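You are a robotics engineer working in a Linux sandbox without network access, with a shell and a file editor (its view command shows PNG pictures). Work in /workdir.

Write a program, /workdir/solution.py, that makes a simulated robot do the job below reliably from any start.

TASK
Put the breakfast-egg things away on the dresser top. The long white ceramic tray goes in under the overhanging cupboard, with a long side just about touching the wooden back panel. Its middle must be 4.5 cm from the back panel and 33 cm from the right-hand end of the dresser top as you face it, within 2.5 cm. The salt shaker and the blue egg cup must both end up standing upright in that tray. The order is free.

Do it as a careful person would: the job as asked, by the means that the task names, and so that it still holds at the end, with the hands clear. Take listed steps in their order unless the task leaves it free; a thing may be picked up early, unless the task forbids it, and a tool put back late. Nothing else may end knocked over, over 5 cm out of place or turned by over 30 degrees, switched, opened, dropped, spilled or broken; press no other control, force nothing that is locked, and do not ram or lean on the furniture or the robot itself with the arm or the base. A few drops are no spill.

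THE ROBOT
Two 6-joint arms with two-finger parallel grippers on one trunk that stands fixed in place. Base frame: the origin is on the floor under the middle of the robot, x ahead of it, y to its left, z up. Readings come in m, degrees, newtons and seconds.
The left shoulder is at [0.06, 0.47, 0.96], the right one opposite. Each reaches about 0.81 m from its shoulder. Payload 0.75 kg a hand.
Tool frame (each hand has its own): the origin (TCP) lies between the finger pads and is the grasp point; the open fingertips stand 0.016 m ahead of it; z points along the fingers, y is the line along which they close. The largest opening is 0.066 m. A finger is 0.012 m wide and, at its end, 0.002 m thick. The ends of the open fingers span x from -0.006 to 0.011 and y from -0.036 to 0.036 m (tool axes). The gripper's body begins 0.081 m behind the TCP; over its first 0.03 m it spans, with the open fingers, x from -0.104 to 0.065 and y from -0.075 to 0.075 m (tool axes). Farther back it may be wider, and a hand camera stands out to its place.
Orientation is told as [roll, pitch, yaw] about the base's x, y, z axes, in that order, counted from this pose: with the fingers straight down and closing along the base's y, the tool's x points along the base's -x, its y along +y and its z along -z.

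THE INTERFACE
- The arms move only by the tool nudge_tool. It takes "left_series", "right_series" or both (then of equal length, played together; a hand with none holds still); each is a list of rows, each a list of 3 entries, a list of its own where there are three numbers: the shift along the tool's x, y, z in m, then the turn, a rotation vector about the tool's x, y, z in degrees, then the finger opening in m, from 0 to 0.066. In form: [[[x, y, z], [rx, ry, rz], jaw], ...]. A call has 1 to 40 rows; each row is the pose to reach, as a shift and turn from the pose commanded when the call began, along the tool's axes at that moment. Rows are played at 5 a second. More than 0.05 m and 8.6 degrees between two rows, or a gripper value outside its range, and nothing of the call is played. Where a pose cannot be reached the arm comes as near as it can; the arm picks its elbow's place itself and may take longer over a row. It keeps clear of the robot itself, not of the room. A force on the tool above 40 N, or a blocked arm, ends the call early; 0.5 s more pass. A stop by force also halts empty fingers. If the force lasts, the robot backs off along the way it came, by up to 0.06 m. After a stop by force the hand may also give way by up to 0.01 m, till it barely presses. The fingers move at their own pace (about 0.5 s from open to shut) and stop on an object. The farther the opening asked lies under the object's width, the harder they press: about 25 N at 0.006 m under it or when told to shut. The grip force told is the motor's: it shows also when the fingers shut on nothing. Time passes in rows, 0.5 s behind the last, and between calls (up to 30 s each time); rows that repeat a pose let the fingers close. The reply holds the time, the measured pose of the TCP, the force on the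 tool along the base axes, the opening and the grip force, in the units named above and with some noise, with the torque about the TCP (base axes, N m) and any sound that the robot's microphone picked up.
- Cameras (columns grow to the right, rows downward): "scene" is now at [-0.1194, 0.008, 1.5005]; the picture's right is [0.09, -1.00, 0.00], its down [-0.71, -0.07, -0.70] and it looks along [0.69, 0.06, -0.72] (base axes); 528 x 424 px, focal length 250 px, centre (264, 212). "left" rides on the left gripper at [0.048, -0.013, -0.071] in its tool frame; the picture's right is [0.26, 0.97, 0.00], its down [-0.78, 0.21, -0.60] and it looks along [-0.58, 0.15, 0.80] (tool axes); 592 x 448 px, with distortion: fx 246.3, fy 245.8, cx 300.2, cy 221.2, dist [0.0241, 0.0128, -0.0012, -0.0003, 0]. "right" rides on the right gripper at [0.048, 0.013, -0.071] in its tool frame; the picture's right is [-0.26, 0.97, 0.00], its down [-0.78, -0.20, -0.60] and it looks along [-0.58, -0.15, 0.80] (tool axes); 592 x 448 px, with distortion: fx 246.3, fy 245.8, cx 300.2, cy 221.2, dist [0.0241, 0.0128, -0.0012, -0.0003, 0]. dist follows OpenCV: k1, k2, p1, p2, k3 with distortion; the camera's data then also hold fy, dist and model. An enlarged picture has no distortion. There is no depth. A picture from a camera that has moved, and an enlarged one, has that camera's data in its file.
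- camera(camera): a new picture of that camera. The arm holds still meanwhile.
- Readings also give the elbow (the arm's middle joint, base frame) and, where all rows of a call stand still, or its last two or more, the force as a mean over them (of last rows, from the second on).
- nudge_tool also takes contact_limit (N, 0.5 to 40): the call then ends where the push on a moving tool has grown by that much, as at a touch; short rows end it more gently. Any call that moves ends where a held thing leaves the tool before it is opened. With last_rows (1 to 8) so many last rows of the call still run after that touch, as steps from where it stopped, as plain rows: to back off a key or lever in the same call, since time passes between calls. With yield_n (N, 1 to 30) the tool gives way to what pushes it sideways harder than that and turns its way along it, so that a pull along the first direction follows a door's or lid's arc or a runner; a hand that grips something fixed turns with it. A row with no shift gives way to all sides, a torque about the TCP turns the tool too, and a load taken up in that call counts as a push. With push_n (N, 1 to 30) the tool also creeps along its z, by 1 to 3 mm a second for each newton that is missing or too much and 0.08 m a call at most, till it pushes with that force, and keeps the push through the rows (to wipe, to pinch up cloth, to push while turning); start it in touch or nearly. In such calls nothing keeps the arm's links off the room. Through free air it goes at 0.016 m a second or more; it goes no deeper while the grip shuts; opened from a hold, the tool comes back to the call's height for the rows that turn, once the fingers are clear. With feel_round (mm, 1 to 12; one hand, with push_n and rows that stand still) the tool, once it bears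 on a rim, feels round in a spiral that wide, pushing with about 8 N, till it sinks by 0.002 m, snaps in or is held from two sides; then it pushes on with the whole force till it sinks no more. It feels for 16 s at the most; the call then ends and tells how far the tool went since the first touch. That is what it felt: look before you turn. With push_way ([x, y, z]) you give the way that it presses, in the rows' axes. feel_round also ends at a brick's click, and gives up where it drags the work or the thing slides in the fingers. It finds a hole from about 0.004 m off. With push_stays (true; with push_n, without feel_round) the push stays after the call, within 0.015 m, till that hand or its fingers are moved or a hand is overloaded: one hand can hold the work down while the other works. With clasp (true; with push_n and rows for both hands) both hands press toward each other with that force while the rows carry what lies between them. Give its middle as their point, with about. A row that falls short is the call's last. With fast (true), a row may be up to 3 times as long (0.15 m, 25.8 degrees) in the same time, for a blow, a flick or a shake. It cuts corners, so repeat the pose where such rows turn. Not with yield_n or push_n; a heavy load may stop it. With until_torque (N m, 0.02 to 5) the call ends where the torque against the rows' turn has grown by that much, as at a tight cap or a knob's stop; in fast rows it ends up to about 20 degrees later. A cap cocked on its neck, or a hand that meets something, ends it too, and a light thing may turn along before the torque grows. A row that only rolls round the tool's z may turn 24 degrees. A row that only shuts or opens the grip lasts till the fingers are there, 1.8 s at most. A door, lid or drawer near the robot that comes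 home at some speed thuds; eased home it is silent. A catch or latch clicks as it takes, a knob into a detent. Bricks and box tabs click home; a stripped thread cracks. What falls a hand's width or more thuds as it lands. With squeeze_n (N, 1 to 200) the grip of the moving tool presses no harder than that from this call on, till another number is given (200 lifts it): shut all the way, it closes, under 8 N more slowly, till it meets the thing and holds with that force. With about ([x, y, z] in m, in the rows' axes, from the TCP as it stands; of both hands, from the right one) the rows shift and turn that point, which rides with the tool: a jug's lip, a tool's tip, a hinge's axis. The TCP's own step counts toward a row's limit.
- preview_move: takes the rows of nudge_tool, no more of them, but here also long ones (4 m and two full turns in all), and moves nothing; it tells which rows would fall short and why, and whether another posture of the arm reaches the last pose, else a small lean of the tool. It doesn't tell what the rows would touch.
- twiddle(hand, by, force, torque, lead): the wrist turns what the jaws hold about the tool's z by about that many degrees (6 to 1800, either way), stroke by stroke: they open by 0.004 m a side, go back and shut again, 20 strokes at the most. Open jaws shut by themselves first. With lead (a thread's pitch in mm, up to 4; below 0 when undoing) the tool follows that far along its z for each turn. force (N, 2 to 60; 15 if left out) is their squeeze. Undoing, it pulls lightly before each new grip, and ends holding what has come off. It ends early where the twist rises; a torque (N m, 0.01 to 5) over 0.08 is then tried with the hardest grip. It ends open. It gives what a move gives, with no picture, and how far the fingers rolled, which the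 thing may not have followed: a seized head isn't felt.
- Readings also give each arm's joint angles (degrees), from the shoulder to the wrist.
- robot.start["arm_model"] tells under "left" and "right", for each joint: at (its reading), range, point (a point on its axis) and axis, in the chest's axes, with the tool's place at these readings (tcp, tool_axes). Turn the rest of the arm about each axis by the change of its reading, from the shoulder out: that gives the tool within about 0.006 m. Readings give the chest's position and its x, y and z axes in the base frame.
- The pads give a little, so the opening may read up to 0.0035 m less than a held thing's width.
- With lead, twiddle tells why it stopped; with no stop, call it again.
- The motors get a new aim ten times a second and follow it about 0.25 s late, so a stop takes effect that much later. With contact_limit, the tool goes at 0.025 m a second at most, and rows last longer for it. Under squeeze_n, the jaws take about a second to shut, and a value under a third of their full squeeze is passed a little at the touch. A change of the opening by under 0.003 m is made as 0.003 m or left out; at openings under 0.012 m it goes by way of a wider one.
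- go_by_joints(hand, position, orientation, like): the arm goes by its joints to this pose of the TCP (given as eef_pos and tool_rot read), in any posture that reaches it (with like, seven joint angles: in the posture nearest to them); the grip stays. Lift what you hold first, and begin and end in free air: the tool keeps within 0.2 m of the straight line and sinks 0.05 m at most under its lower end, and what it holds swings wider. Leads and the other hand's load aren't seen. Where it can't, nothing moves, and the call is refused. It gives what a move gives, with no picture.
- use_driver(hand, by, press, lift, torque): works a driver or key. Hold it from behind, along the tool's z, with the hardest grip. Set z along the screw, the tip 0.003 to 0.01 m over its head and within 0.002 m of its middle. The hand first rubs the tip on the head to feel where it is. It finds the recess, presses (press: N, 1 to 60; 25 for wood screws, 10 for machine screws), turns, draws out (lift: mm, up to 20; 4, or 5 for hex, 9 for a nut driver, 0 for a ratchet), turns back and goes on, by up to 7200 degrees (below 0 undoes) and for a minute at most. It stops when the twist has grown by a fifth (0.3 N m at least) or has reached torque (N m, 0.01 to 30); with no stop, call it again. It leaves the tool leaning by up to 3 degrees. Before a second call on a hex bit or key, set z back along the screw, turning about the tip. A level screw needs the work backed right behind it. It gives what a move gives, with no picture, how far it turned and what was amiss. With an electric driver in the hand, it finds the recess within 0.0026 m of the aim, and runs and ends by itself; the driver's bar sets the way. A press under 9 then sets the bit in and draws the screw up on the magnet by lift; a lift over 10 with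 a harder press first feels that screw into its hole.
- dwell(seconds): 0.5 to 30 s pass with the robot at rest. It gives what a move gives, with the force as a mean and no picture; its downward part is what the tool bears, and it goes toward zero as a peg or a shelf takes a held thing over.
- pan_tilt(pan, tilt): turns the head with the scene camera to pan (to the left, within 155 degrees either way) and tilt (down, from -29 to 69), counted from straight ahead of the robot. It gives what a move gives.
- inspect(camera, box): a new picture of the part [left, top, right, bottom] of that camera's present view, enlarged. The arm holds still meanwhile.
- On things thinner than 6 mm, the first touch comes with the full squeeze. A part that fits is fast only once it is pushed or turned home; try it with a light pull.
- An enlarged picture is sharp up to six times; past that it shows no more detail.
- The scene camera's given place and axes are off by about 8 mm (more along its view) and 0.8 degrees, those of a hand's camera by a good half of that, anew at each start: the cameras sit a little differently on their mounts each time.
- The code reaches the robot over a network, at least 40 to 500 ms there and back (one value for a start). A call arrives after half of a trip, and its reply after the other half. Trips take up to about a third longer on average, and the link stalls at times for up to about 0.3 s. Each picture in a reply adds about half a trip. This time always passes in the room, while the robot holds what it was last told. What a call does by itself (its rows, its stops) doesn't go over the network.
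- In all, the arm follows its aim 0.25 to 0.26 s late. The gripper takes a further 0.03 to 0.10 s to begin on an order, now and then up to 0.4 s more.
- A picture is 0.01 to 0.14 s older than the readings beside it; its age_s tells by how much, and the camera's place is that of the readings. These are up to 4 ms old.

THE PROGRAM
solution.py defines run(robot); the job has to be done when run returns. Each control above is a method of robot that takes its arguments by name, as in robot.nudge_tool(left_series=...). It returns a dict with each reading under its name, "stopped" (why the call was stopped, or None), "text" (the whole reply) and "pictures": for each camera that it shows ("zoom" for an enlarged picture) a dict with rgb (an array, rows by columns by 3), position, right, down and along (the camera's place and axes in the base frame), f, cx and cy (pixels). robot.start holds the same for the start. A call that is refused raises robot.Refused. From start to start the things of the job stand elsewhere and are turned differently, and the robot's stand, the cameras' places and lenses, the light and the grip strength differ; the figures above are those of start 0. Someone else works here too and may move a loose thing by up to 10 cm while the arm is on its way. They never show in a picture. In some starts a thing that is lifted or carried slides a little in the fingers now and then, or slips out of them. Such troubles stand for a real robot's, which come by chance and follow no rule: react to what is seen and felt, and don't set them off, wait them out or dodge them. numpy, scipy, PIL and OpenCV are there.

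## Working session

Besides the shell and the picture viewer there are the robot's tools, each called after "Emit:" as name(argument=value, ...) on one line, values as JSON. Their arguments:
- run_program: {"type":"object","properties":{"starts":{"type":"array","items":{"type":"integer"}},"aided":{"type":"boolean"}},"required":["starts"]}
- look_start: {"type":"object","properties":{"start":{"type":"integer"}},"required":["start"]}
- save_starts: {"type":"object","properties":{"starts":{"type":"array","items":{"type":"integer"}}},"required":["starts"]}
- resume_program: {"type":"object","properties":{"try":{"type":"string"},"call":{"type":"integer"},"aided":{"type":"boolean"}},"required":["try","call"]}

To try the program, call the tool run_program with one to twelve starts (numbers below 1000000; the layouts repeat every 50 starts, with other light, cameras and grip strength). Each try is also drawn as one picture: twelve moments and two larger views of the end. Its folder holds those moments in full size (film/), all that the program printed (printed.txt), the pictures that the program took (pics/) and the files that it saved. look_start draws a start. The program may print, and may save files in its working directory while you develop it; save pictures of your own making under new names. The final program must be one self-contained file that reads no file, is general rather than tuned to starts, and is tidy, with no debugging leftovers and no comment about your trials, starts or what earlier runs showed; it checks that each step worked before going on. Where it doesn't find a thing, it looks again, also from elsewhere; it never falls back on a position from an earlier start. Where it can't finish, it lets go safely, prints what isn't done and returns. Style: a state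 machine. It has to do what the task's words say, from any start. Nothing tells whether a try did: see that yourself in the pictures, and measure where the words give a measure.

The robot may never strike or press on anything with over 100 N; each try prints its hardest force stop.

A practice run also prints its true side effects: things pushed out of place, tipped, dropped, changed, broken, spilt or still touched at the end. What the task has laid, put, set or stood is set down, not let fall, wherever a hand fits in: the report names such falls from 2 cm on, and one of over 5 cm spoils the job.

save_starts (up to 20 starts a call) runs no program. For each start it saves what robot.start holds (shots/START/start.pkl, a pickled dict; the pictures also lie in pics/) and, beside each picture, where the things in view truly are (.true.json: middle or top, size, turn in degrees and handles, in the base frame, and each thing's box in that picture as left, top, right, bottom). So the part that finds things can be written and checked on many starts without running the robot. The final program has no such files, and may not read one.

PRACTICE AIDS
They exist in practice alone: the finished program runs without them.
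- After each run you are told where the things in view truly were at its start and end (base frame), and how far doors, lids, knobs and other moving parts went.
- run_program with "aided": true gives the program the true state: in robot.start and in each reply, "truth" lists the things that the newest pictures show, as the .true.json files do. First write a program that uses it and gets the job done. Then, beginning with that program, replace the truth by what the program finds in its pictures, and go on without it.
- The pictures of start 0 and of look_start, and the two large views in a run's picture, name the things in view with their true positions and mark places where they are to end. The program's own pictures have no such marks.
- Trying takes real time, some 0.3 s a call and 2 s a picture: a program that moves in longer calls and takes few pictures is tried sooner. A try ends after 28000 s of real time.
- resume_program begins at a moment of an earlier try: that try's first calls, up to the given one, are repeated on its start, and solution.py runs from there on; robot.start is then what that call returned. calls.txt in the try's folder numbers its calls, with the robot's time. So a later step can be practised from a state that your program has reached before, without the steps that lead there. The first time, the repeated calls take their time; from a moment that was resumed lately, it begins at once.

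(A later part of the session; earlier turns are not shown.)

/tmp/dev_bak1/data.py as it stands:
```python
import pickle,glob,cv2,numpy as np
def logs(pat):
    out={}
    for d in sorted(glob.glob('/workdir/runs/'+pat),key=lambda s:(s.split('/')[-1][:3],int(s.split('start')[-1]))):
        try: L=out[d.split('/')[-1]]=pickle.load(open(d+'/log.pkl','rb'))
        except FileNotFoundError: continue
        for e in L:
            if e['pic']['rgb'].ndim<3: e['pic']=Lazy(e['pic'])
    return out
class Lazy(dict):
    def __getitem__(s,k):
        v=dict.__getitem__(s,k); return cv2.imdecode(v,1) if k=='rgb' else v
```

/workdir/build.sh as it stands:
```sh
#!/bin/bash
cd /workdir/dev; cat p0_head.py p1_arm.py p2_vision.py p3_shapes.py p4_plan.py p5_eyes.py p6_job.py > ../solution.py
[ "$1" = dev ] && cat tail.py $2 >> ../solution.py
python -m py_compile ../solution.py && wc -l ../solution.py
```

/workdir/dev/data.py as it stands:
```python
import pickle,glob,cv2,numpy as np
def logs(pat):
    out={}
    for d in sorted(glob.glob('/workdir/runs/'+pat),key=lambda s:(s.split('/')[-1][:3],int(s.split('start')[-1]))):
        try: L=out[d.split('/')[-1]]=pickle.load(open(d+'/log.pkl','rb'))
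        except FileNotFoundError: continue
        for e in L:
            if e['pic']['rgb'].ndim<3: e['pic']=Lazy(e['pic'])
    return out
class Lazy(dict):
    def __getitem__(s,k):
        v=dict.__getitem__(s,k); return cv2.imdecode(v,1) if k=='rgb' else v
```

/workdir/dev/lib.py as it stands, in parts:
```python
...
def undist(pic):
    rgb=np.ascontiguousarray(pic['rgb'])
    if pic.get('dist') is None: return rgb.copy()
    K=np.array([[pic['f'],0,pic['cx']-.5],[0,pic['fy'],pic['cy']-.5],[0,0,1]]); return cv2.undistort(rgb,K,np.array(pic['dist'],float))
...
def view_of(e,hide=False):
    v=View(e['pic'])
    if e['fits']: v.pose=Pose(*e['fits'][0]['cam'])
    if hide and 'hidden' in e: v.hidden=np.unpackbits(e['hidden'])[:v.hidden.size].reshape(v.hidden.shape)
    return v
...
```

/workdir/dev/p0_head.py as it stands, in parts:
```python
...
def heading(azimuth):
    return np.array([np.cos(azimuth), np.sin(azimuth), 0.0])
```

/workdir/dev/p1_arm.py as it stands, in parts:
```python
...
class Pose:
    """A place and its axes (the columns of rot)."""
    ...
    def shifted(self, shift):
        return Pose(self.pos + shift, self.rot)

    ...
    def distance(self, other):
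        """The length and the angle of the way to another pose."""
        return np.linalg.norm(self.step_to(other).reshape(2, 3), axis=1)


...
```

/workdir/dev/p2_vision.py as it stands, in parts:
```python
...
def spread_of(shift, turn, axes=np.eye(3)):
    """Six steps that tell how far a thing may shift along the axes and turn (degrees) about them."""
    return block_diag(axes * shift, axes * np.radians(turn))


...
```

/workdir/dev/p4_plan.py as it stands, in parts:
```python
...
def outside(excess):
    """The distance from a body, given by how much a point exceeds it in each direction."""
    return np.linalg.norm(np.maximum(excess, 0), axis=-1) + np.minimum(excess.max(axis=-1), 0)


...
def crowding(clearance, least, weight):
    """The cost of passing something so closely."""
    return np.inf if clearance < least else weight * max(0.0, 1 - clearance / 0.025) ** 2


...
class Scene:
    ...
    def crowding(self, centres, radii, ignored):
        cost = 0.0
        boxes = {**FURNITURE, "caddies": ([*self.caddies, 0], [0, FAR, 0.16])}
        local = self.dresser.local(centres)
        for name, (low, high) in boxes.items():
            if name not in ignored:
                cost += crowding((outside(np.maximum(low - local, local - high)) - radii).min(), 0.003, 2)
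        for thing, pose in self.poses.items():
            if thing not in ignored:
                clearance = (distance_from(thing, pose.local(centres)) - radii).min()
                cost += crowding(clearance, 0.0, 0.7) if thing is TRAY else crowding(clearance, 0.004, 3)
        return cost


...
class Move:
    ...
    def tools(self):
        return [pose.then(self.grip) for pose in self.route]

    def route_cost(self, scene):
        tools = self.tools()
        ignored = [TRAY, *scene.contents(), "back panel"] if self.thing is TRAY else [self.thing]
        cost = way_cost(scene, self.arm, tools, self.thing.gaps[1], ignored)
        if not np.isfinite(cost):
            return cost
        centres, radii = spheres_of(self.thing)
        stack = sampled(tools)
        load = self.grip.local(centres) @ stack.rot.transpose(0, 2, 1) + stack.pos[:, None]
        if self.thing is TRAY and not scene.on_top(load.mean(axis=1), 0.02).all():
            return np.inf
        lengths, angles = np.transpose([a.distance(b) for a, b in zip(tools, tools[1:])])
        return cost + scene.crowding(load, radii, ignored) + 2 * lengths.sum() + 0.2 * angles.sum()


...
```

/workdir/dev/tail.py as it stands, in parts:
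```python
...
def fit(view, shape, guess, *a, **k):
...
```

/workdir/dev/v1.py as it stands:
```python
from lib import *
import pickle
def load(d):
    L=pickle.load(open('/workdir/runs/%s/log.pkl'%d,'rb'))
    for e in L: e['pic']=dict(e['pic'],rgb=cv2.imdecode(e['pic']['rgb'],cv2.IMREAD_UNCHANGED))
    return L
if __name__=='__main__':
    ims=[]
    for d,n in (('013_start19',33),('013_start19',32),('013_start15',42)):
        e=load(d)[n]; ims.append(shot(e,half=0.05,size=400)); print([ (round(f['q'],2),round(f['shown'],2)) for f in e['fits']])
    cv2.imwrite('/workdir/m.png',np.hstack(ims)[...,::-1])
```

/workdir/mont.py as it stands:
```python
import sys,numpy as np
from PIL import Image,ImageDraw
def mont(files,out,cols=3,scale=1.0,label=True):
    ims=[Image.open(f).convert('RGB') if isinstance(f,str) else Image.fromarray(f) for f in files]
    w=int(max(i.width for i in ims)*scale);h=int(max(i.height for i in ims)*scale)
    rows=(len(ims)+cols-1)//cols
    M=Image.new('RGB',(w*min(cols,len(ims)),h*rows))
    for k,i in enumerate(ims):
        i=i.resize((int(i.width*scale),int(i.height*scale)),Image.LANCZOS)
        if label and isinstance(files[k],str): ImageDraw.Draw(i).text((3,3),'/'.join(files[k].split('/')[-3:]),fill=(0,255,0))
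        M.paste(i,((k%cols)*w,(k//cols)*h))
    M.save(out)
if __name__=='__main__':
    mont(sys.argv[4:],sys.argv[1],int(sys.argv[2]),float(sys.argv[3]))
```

View /workdir/m.png

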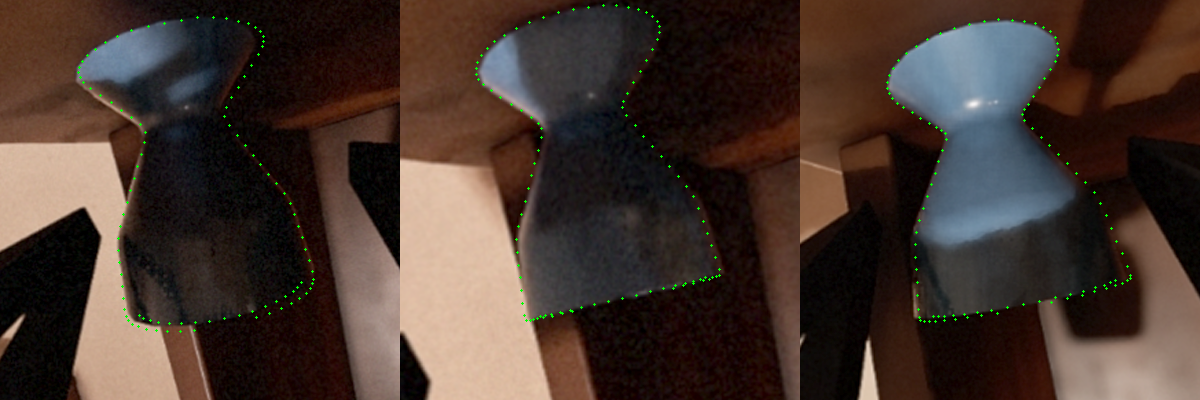

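```bash
cd /workdir && cat > solution.py <<'E'
def run(robot):
    s=robot.start
    print('start',s['right_force'],s['right_finger_gap'],s['right_eef_pos'])
    r=robot.nudge_tool(right_series=[[[0,0,0],[0,0,0],0.0]]*3)
    print(r['text'])
E
```

```text
(no output)
```

Emit:
resume_program(try="013_start15", call=79)

```text
start 15: the program ran to its end; ended at 158 s after 1 calls; force stops 1, the hardest at 40 N; side effects: none; picture: runs/014_start15/film.png
truly, at the start (base frame, m): boiled potato dish middle [0.61, 0.17, 0.902], turned 0.0 degrees; dresser top top [0.536, 0.45, 0.89], turned -90.0 degrees; salt shaker middle [0.461, -0.071, 0.934], turned 2.0 degrees; egg cup middle [0.575, -0.101, 0.916], turned 173.0 degrees; left dresser drawer middle [0.476, 0.75, 0.774], slid to 0.0 (shut 0.0, open 0.272); green coffee cup middle [0.591, 0.61, 1.292], turned -91.0 degrees; saucer middle [0.634, 0.749, 1.274], turned -93.0 degrees; saucer middle [0.634, 0.749, 1.281], turned -93.0 degrees; saucer middle [0.634, 0.749, 1.288], turned -93.0 degrees; saucer middle [0.634, 0.749, 1.295], turned -93.0 degrees; wine glass middle [0.602, -0.018, 1.334], turned -81.0 degrees; sugar caddy lid middle [0.689, 0.78, 0.995], turned to -0.0 degrees (shut 0.0, open 100.0); pasta caddy lid middle [0.689, 0.63, 1.015], turned to -0.0 degrees (shut 0.0, open 100.0); right dresser drawer middle [0.476, 0.15, 0.774], slid to 0.0 (shut 0.0, open 0.272); wine glass middle [0.598, 0.082, 1.334], turned -77.0 degrees; sugar caddy middle [0.692, 0.78, 0.94], turned -90.0 degrees
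truly, at the end (base frame, m): boiled potato dish middle [0.445, 0.091, 0.902], turned 0.0 degrees; dresser top top [0.536, 0.45, 0.89], turned -90.0 degrees; salt shaker middle [0.447, 0.116, 0.939], turned 44.0 degrees; egg cup middle [0.575, -0.102, 0.916], turned 174.0 degrees; right dresser drawer middle [0.476, 0.15, 0.774], slid to 0.0 (shut 0.0, open 0.272); green coffee cup middle [0.591, 0.61, 1.292], turned -91.0 degrees; wine glass middle [0.602, -0.018, 1.334], turned -81.0 degrees; tea caddy lid middle [0.689, 0.48, 0.995], turned to -0.0 degrees (shut 0.0, open 100.0); wine glass middle [0.598, 0.39, 1.334], turned -95.0 degrees; left dresser drawer middle [0.476, 0.75, 0.774], slid to 0.0 (shut 0.0, open 0.272); pasta caddy lid middle [0.689, 0.63, 1.015], turned to -0.0 degrees (shut 0.0, open 100.0)
truly, parts that move: left dresser drawer slides from 0 (shut) to 272 (open) mm: 0 at the start, 0 to 0 on the way, 0 at the end; sugar caddy lid turns from 0 (shut) to 100 (open) degrees: -0 at the start, -0 to -0 on the way, -0 at the end; pasta caddy lid turns from 0 (shut) to 100 (open) degrees: -0 at the start, -0 to -0 on the way, -0 at the end; right dresser drawer slides from 0 (shut) to 272 (open) mm: 0 at the start, 0 to 0 on the way, 0 at the end; tea caddy lid turns from 0 (shut) to 100 (open) degrees: -0 at the start, -0 to -0 on the way, -0 at the end
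start [-9.8, -5.1, 7.2] 0.0501 [0.5794, -0.1091, 0.9271]
time_s: 158.1
left_eef_pos: [0.264, 0.5, 1.0822]
left_tool_rot: [-1.8, -9.3, -1.0]
left_force: [-1.8, -1.3, -1.0]
left_mean force: [-1.89, -0.56, -0.95]
left_ft_torque: [0.02, -0.05, 0.0]
left_finger_gap: 0.066
left_grasp_force: 0.2
left_joint angles: [-12.0, -34.7, 0.0, 117.3, 3.8, 88.8, -13.0]
left_elbow: [-0.059, 0.4448, 1.241]
right_eef_pos: [0.5796, -0.1086, 0.9274]
right_tool_rot: [-2.7, -47.6, -7.8]
right_force: [7.7, 7.6, 0.8]
right_mean force: [-12.66, -6.67, 8.38]
right_ft_torque: [0.17, -0.12, 0.34]
right_finger_gap: 0.0442
right_grasp_force: 0.1
right_joint angles: [46.2, 43.8, 0.0, 60.3, -48.2, 56.8, 75.8]
right_elbow: [0.234, -0.289, 1.1351]
right joints allow a turn about the tool's z of: [100.0, -250.0]
chest position: [0.0, -0.0001, 0.9599]
chest axes: [[1.0, 0.0, 0.0], [0.0, 1.0, 0.0], [0.0, 0.0, 1.0]]
head pan, tilt: [4.0, 38.0]
stops so far: 1, the hardest at 40 N
stopped in row 1 (right hand): the force on the tool passed its limit at 40 N (the readings are from after the stop); the commanded pose is now the measured one
```

```bash
cd /workdir && cat > solution.py <<'E'
def run(robot):
    def show(r): print(r['time_s'],r['right_force'],r['right_finger_gap'],r['right_grasp_force'],r['right_eef_pos'],r.get('stopped'))
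    show(robot.start)
    show(robot.nudge_tool(right_series=[[[0,0,0],[0,0,0],0.0]]*3,squeeze_n=6))
    show(robot.nudge_tool(right_series=[[[0,0,0],[0,0,0],0.0]]*3))
    show(robot.nudge_tool(right_series=[[[0,0,0],[0,0,0],0.0]]*3,squeeze_n=200))
    show(robot.nudge_tool(right_series=[[[0,0,0],[0,0,0],0.0]]*3))
E
```

```text
(no output)
```

Emit:
resume_program(try="013_start15", call=79)

```text
start 15: the program ran to its end; ended at 167 s after 4 calls; force stops 0; side effects: egg cup is still touched; picture: runs/015_start15/film.png
truly, at the start (base frame, m): boiled potato dish middle [0.61, 0.17, 0.902], turned 0.0 degrees; dresser top top [0.536, 0.45, 0.89], turned -90.0 degrees; salt shaker middle [0.461, -0.071, 0.934], turned 2.0 degrees; egg cup middle [0.575, -0.101, 0.916], turned 173.0 degrees; left dresser drawer middle [0.476, 0.75, 0.774], slid to 0.0 (shut 0.0, open 0.272); green coffee cup middle [0.591, 0.61, 1.292], turned -91.0 degrees; saucer middle [0.634, 0.749, 1.274], turned -93.0 degrees; saucer middle [0.634, 0.749, 1.281], turned -93.0 degrees; saucer middle [0.634, 0.749, 1.288], turned -93.0 degrees; saucer middle [0.634, 0.749, 1.295], turned -93.0 degrees; wine glass middle [0.602, -0.018, 1.334], turned -81.0 degrees; sugar caddy lid middle [0.689, 0.78, 0.995], turned to -0.0 degrees (shut 0.0, open 100.0); pasta caddy lid middle [0.689, 0.63, 1.015], turned to -0.0 degrees (shut 0.0, open 100.0); right dresser drawer middle [0.476, 0.15, 0.774], slid to 0.0 (shut 0.0, open 0.272); wine glass middle [0.598, 0.082, 1.334], turned -77.0 degrees; sugar caddy middle [0.692, 0.78, 0.94], turned -90.0 degrees
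truly, at the end (base frame, m): boiled potato dish middle [0.445, 0.091, 0.902], turned 0.0 degrees; dresser top top [0.536, 0.45, 0.89], turned -90.0 degrees; salt shaker middle [0.447, 0.116, 0.939], turned 44.0 degrees; egg cup middle [0.576, -0.1, 0.917], turned 175.0 degrees; right dresser drawer middle [0.476, 0.15, 0.774], slid to 0.0 (shut 0.0, open 0.272); green coffee cup middle [0.591, 0.61, 1.292], turned -91.0 degrees; wine glass middle [0.602, -0.018, 1.334], turned -81.0 degrees; tea caddy lid middle [0.689, 0.48, 0.995], turned to -0.0 degrees (shut 0.0, open 100.0); wine glass middle [0.598, 0.39, 1.334], turned -95.0 degrees; left dresser drawer middle [0.476, 0.75, 0.774], slid to 0.0 (shut 0.0, open 0.272); pasta caddy lid middle [0.689, 0.63, 1.015], turned to -0.0 degrees (shut 0.0, open 100.0)
truly, parts that move: left dresser drawer slides from 0 (shut) to 272 (open) mm: 0 at the start, 0 to 0 on the way, 0 at the end; sugar caddy lid turns from 0 (shut) to 100 (open) degrees: -0 at the start, -0 to -0 on the way, -0 at the end; pasta caddy lid turns from 0 (shut) to 100 (open) degrees: -0 at the start, -0 to -0 on the way, -0 at the end; right dresser drawer slides from 0 (shut) to 272 (open) mm: 0 at the start, 0 to 0 on the way, 0 at the end; tea caddy lid turns from 0 (shut) to 100 (open) degrees: -0 at the start, -0 to -0 on the way, -0 at the end
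157.3 [-9.8, -5.1, 7.2] 0.0501 6.6 [0.5794, -0.1091, 0.9271] None
163.3 [-10.9, -5.9, 6.4] 0.0498 6.2 [0.5793, -0.1093, 0.9271] None
164.5 [-11.5, -6.5, 7.5] 0.0498 6.2 [0.5793, -0.1093, 0.9271] None
165.7 [-7.1, -6.8, 1.5] 0.0391 33.5 [0.5804, -0.1064, 0.928] None
166.8 [-7.9, -6.8, 2.7] 0.0391 32.9 [0.5804, -0.1064, 0.9279] None
```

```bash
cd /workdir && cat > solution.py <<'E'
def run(robot):
    def show(r): print(r['time_s'],r['right_force'],r['right_finger_gap'],r['right_grasp_force'],r['right_eef_pos'],r.get('stopped'))
    show(robot.start)
    for j in (0.056,0.052,0.048,0.044,0.040,0.036,0.032,0.0):
        show(robot.nudge_tool(right_series=[[[0,0,0],[0,0,0],j]]))
E
```

```text
(no output)
```

Emit:
resume_program(try="013_start15", call=78)

```text
start 15: the program ran to its end; ended at 163 s after 8 calls; force stops 0; side effects: egg cup is still touched; picture: runs/016_start15/film.png
truly, at the start (base frame, m): boiled potato dish middle [0.61, 0.17, 0.902], turned 0.0 degrees; dresser top top [0.536, 0.45, 0.89], turned -90.0 degrees; salt shaker middle [0.461, -0.071, 0.934], turned 2.0 degrees; egg cup middle [0.575, -0.101, 0.916], turned 173.0 degrees; left dresser drawer middle [0.476, 0.75, 0.774], slid to 0.0 (shut 0.0, open 0.272); green coffee cup middle [0.591, 0.61, 1.292], turned -91.0 degrees; saucer middle [0.634, 0.749, 1.274], turned -93.0 degrees; saucer middle [0.634, 0.749, 1.281], turned -93.0 degrees; saucer middle [0.634, 0.749, 1.288], turned -93.0 degrees; saucer middle [0.634, 0.749, 1.295], turned -93.0 degrees; wine glass middle [0.602, -0.018, 1.334], turned -81.0 degrees; sugar caddy lid middle [0.689, 0.78, 0.995], turned to -0.0 degrees (shut 0.0, open 100.0); pasta caddy lid middle [0.689, 0.63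, 1.015], turned to -0.0 degrees (shut 0.0, open 100.0); right dresser drawer middle [0.476, 0.15, 0.774], slid to 0.0 (shut 0.0, open 0.272); wine glass middle [0.598, 0.082, 1.334], turned -77.0 degrees; sugar caddy middle [0.692, 0.78, 0.94], turned -90.0 degrees
truly, at the end (base frame, m): boiled potato dish middle [0.445, 0.091, 0.902], turned 0.0 degrees; dresser top top [0.536, 0.45, 0.89], turned -90.0 degrees; salt shaker middle [0.447, 0.116, 0.939], turned 44.0 degrees; egg cup middle [0.576, -0.1, 0.917], turned 175.0 degrees; right dresser drawer middle [0.476, 0.15, 0.774], slid to 0.0 (shut 0.0, open 0.272); green coffee cup middle [0.591, 0.61, 1.292], turned -91.0 degrees; wine glass middle [0.602, -0.018, 1.334], turned -81.0 degrees; tea caddy lid middle [0.689, 0.48, 0.995], turned to -0.0 degrees (shut 0.0, open 100.0); wine glass middle [0.598, 0.39, 1.334], turned -95.0 degrees; left dresser drawer middle [0.476, 0.75, 0.774], slid to 0.0 (shut 0.0, open 0.272); pasta caddy lid middle [0.689, 0.63, 1.015], turned to -0.0 degrees (shut 0.0, open 100.0)
truly, parts that move: left dresser drawer slides from 0 (shut) to 272 (open) mm: 0 at the start, 0 to 0 on the way, 0 at the end; sugar caddy lid turns from 0 (shut) to 100 (open) degrees: -0 at the start, -0 to -0 on the way, -0 at the end; pasta caddy lid turns from 0 (shut) to 100 (open) degrees: -0 at the start, -0 to -0 on the way, -0 at the end; right dresser drawer slides from 0 (shut) to 272 (open) mm: 0 at the start, 0 to 0 on the way, 0 at the end; tea caddy lid turns from 0 (shut) to 100 (open) degrees: -0 at the start, -0 to -0 on the way, -0 at the end
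155.7 [-15.9, -15.0, 1.2] 0.066 0.1 [0.579, -0.1062, 0.9272] None
156.7 [-12.1, -10.0, 3.5] 0.057 3.3 [0.5797, -0.107, 0.9274] None
157.7 [-12.1, -9.1, 4.1] 0.0532 4.7 [0.5796, -0.1081, 0.9276] None
158.5 [-16.5, -11.9, 5.2] 0.0501 6.1 [0.5793, -0.1094, 0.9271] None
159.3 [-9.1, -2.3, 10.6] 0.0466 8.2 [0.5795, -0.1109, 0.927] None
160.1 [-15.9, -9.8, 8.9] 0.0424 9.2 [0.5794, -0.1126, 0.927] None
161.1 [-9.0, -8.9, 1.6] 0.0393 16.1 [0.5803, -0.1059, 0.9275] None
162.1 [-2.4, -1.7, 3.8] 0.039 32.3 [0.5805, -0.1054, 0.9276] None
162.8 [-1.8, -2.2, 1.7] 0.039 31.9 [0.5805, -0.1054, 0.9274] None
```

```bash
cd /workdir/dev && cat > v2.py <<'E'
from v1 import *
L=load('013_start15')
a=undist(L[42]['pic']); a=(255*(a/255.)**0.6).astype(np.uint8)
b=cv2.imread('/workdir/runs/016_start15/film.png'); print(b.shape)
cv2.imwrite('/workdir/m.png',cv2.resize(a[::-1,::-1,::-1],None,fx=1.6,fy=1.6))
E
python v2.py; ls /workdir/runs/016_start15/film
```

```text
(1000, 1280, 3)
00_0s.png
01_28s.png
02_34s.png
03_48s.png
04_53s.png
05_94s.png
06_99s.png
07_111s.png
08_117s.png
09_132s.png
10_147s.png
11_163s.png
```

View /workdir/m.png

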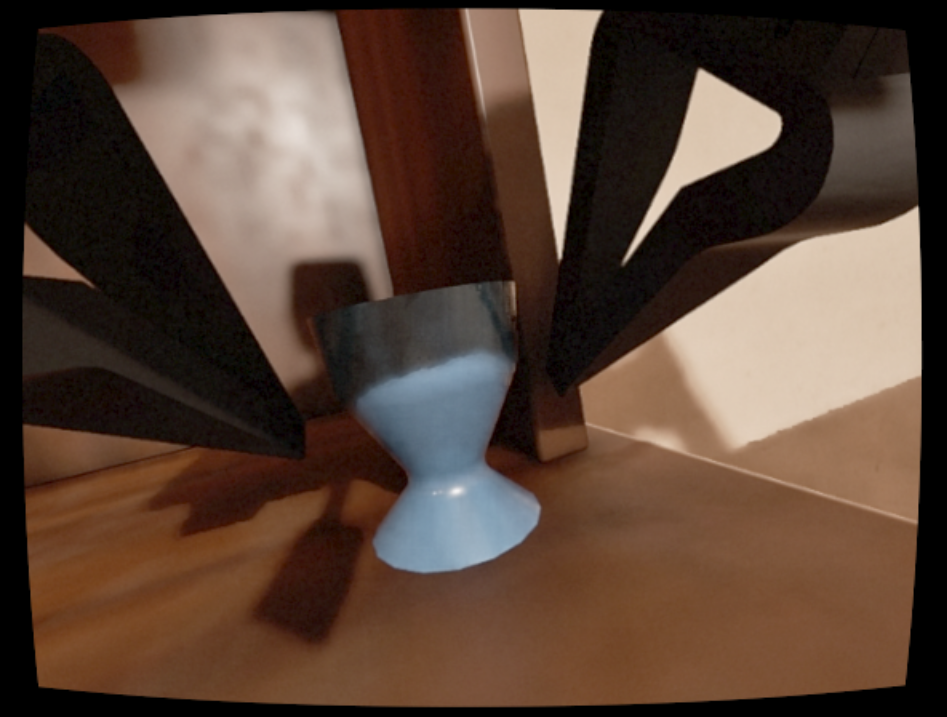

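```bash
cd /workdir/dev && cat > blue.py <<'E'
from lib import *
import pickle,glob
def variants(rgb):
    r,g,b=rgb.transpose(2,0,1)
    return {'lin':(b-r)/60,'n20':(b-r)/(20+0.25*(b+r)),'n12':(b-r)/(12+0.3*(b+r)),'n30':(b-r)/(30+0.18*(b+r)),'log':2*(np.log(b+25)-np.log(r+25))}
R={}
rng=np.random.default_rng(0)
for d in sorted(glob.glob('/workdir/runs/01[0-3]_*/log.pkl')):
    L=pickle.load(open(d,'rb'))
    for n,e in enumerate(L):
        fs=[f for f in e['fits'] if f['shape']=='cup_shape' and 'align' in f['by']]
        if not fs or e['cam']=='scene': continue
        e['pic']=dict(e['pic'],rgb=cv2.imdecode(e['pic']['rgb'],1))
        f=max(fs,key=lambda f:f['q']); v=view_of(e,True); rgb=undist(e['pic']).astype(np.float32)
        P=Pose(*f['pose']); a=rng.uniform(0,6.28); A=P.shifted(0.06*heading(a))
        for k,l in variants(rgb).items():
            v.layers['blue']=l; v.blurred.clear()
            s=fit(v,cup_shape,P,spread_of(0.002,1)); t=fit(v,cup_shape,A,spread_of(0.008,3))
            R.setdefault(k,[]).append((s.quality,t.quality if t.shown>0.5 else np.nan,d.split('/')[-2]+':%d'%n))
for k,x in R.items():
    q=np.array([a[0] for a in x]); t=np.array([a[1] for a in x]); t=t[~np.isnan(t)]
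    print(k,len(q),'present',np.sort(q)[:8].round(2),'med %.2f'%np.median(q),'absent',np.sort(t)[-6:].round(2),'med %.2f'%np.median(t))
print([x[2] for x in sorted(R['lin'])[:8]])
E
OMP_NUM_THREADS=1 timeout 550 python blue.py
```

```text
lin 156 present [0.21 0.28 0.29 0.29 0.3  0.3  0.3  0.3 ] med 0.54 absent [0.48 0.53 0.58 0.61 0.61 0.65] med 0.17
n20 156 present [0.22 0.27 0.3  0.31 0.32 0.32 0.32 0.33] med 0.58 absent [0.47 0.5  0.53 0.6  0.6  0.65] med 0.17
n12 156 present [0.22 0.28 0.32 0.33 0.33 0.33 0.33 0.33] med 0.60 absent [0.45 0.46 0.51 0.62 0.64 0.72] med 0.18
n30 156 present [0.22 0.25 0.3  0.3  0.31 0.31 0.32 0.32] med 0.57 absent [0.49 0.52 0.56 0.57 0.58 0.66] med 0.17
log 156 present [0.23 0.29 0.32 0.33 0.33 0.34 0.34 0.35] med 0.61 absent [0.48 0.51 0.63 0.64 0.69 0.72] med 0.19
['013_start7:32', '011_start19:138', '011_start19:108', '011_start19:123', '011_start19:116', '011_start19:100', '011_start19:145', '011_start19:62']
```

```bash
cd /workdir && python - <<'E'
import re
p='dev/p4_plan.py'; s=open(p).read()
s=s.replace("""cost += crowding((outside(np.maximum(low - local, local - high)) - radii).min(), 0.003, 2)""","""cost += crowding((outside(np.maximum(low - local, local - high)) - radii).min(), 0.003, 3.5)""")
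s=s.replace("""        lengths, angles = np.transpose([a.distance(b) for a, b in zip(tools, tools[1:])])
        return cost + scene.crowding(load, radii, ignored) + 2 * lengths.sum() + 0.2 * angles.sum()
""","""        gone = np.linalg.norm(stack.pos - stack.pos[0], axis=1, keepdims=True)
        radii = radii - np.maximum(0.008 - 0.4 * gone, 0)  # the thing may begin in touch with another
        lengths, angles = np.transpose([a.distance(b) for a, b in zip(tools, tools[1:])])
        return cost + scene.crowding(load, radii, ignored) + 2 * lengths.sum() + 0.2 * angles.sum()
""")
open(p,'w').write(s)
E
./build.sh dev; cat dev/stress.py; cd dev; export OMP_NUM_THREADS=1; (timeout 280 python stress.py plain 'range(20)' > /tmp/s1.txt &  timeout 280 python stress.py moved 'range(24)' > /tmp/s2.txt; wait); tail -n 30 /tmp/s1.txt /tmp/s2.txt | cut -c1-150
```

```text
1599 ../solution.py
exec(open('/workdir/dev/lib.py').read())
import pickle,time
LAY=pickle.load(open('/workdir/dev/layouts.pkl','rb'))
def describe(m):
    t=m.tools(); z=t[0].rot[:,2]; z2=t[-1].rot[:,2]
    return '%s/%s p%.0f az%.0f>%.0f b%.0f c%.1f'%(m.thing.name[:4],m.arm.side[0],np.degrees(np.arcsin(-z[2])),np.degrees(np.arctan2(z[1],z[0])),np.degrees(np.arctan2(z2[1],z2[0])),np.degrees(m.arm.joints_for(sampled(t))[2].min()),m.cost)
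def valid(sc,t,margin=0.008):
    c,r=spheres_of(t); P=sc.poses[t]; pts=P.apply(c)
    if not sc.on_top(pts if t is not TRAY else P.pos[None],0.015 if t is not TRAY else 0.028).all() or sc.dresser.local(pts)[:,1].min()<0.02: return False
    if t is not TRAY and sc.over_tray(pts).any(): return False
    if t is TRAY and any(sc.over_tray(sc.poses[i].pos) for i in ITEMS if i.name not in getattr(sc,'inside',[])): return False
    return np.isfinite(sc.crowding(pts,r+margin,[t]+[i for i in ITEMS if i.name in getattr(sc,'inside',[])]))
def make(seed,mode):
    rng=np.random.default_rng(seed); o,cad,P=LAY[rng.integers(20)]; D=Pose(o.copy(),np.eye(3)); U=rng.uniform
    cad=np.array([[-0.17,0.53],[-0.17,0.55],[-0.17,0.585],[-0.235,0.61],[-0.13,0.61],[-0.165,0.65]][rng.integers(6)])
    at=lambda x,y,yaw=0:D.then(Pose(np.array([x,y,0]),rot_z(yaw)))
    while True:
        sc=Scene(D,cad,{TRAY:at(U(-.405,-.125),U(.245,.42)),SHAKER:at(U(-.415,-.25),U(.06,.265)),CUP:at(U(-.39,-.19),U(.065,.235))})
        if all(valid(sc,t,0.035) for t in sc.poses) and np.linalg.norm(np.maximum(cad-D.local(sc.poses[TRAY].pos)[:2]-TRAY_HALF,0))>0.08: break
    if mode in('moved','lying'):
        while True:
            t=[TRAY,SHAKER,CUP][rng.integers(3)] if mode=='moved' else ITEMS[rng.integers(2)]; p=sc.poses[t]
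            if mode=='moved': q=Pose(p.pos+U(.05,.1)*heading(U(-1.6,1.6)),rot_z(np.radians(U(-6,6))))
            else:
                end=sc.poses[TRAY].pos; q=Pose(p.pos+U(0,1)*(end-p.pos)+U(0,.05)*heading(U(0,6.28))+(0.021 if t is SHAKER else 0.02)*UP,rot_z(U(0,6.28))@rot_y(np.radians(93 if t is SHAKER else 87)))
            s2=replace(sc,poses={**sc.poses,t:q})
            if valid(s2,t,0.006 if mode=='moved' else -0.003): sc=s2; break
    if mode=='intray':
        t=ITEMS[rng.integers(2)]; tr=sc.poses[TRAY]; other=[i for i in ITEMS if i is not t][0]
        if rng.random()<.5: sc.poses[other]=tr.then(Pose(np.array([0,SLOTS[0],TRAY_FLOOR]),np.eye(3)))
        while True:
            q=tr.then(Pose(np.array([U(-.03,.03),U(-.09,.09),0.026]),rot_z(U(0,6.28))@rot_y(np.pi/2))) if rng.random()<.5 else tr.then(Pose(np.array([U(-.016,.016),U(-.073,.073),TRAY_FLOOR]),np.eye(3)))
            c,r=spheres_of(t); pts=q.apply(c)
            if (distance_from(TRAY,tr.local(pts))-r).min()>-0.003 and sc.over_tray(pts).all() and (distance_from(other,sc.poses[other].local(pts))-r).min()>0: sc.poses[t]=q; break
    arms=[Arm(None,s) for s in SHOULDER]
    for a in arms: a.errors=rng.normal(size=12)*ARM_ERRORS*np.r_[[0.9]*6,0,0,0,.5,.5,.5]
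    return sc,arms,rng
def where(sc):
    return ' '.join('%s(%.0f,%.0f%s)'%(t.name[:3],*(1000*sc.dresser.local(p.apply(t.grip_point))[:2]),'' if is_upright(p) and t is not TRAY else (',y%.0f' if t is TRAY else ',L%.0f')%np.degrees(np.arctan2(p.rot[1,2],p.rot[0,2]) if t is not TRAY else yaw_of(p))) for t,p in sc.poses.items())+' oy%.2f'%sc.dresser.pos[1]
def simulate(sc,arms,rng):
    out=[]; t0=time.time()
    for k in range(10):
        if not sc.waiting() and sc.tray_miss()<0.007: return True,out,time.time()-t0,sc
        m=plan_next(sc,arms)
        if m is None: break
        out.append(describe(m)); end=m.route[-1].shifted(np.r_[rng.normal(0,0.0025 if m.thing is not TRAY else 0.001,2),0])
        sc=sc.with_moved(m.thing,settled(sc,m.thing,end))
    return False,out,time.time()-t0,sc
if __name__=='__main__':
    mode=sys.argv[1]; seeds=eval(sys.argv[2]); N=[]; bad=0; T=[]
    for s in seeds:
        sc,arms,rng=make(s,mode); ok,out,t,end=simulate(sc,arms,rng); N.append(len(out)); bad+=not ok; T.append(t)
        if not ok or len(sys.argv)>3: print(mode,s,ok,'%.0fs'%t,where(end if not ok else sc),'|',' | '.join(out),flush=True)
    print(mode,'failed',bad,'of',len(N),'moves',np.bincount(N),'time mean %.0f max %.0f'%(np.mean(T),max(T)))
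==> /tmp/s1.txt <==
plain failed 0 of 20 moves [ 0  0  0 18  2] time mean 7 max 22

==> /tmp/s2.txt <==
moved failed 0 of 24 moves [ 0  0  0 19  5] time mean 9 max 41
```

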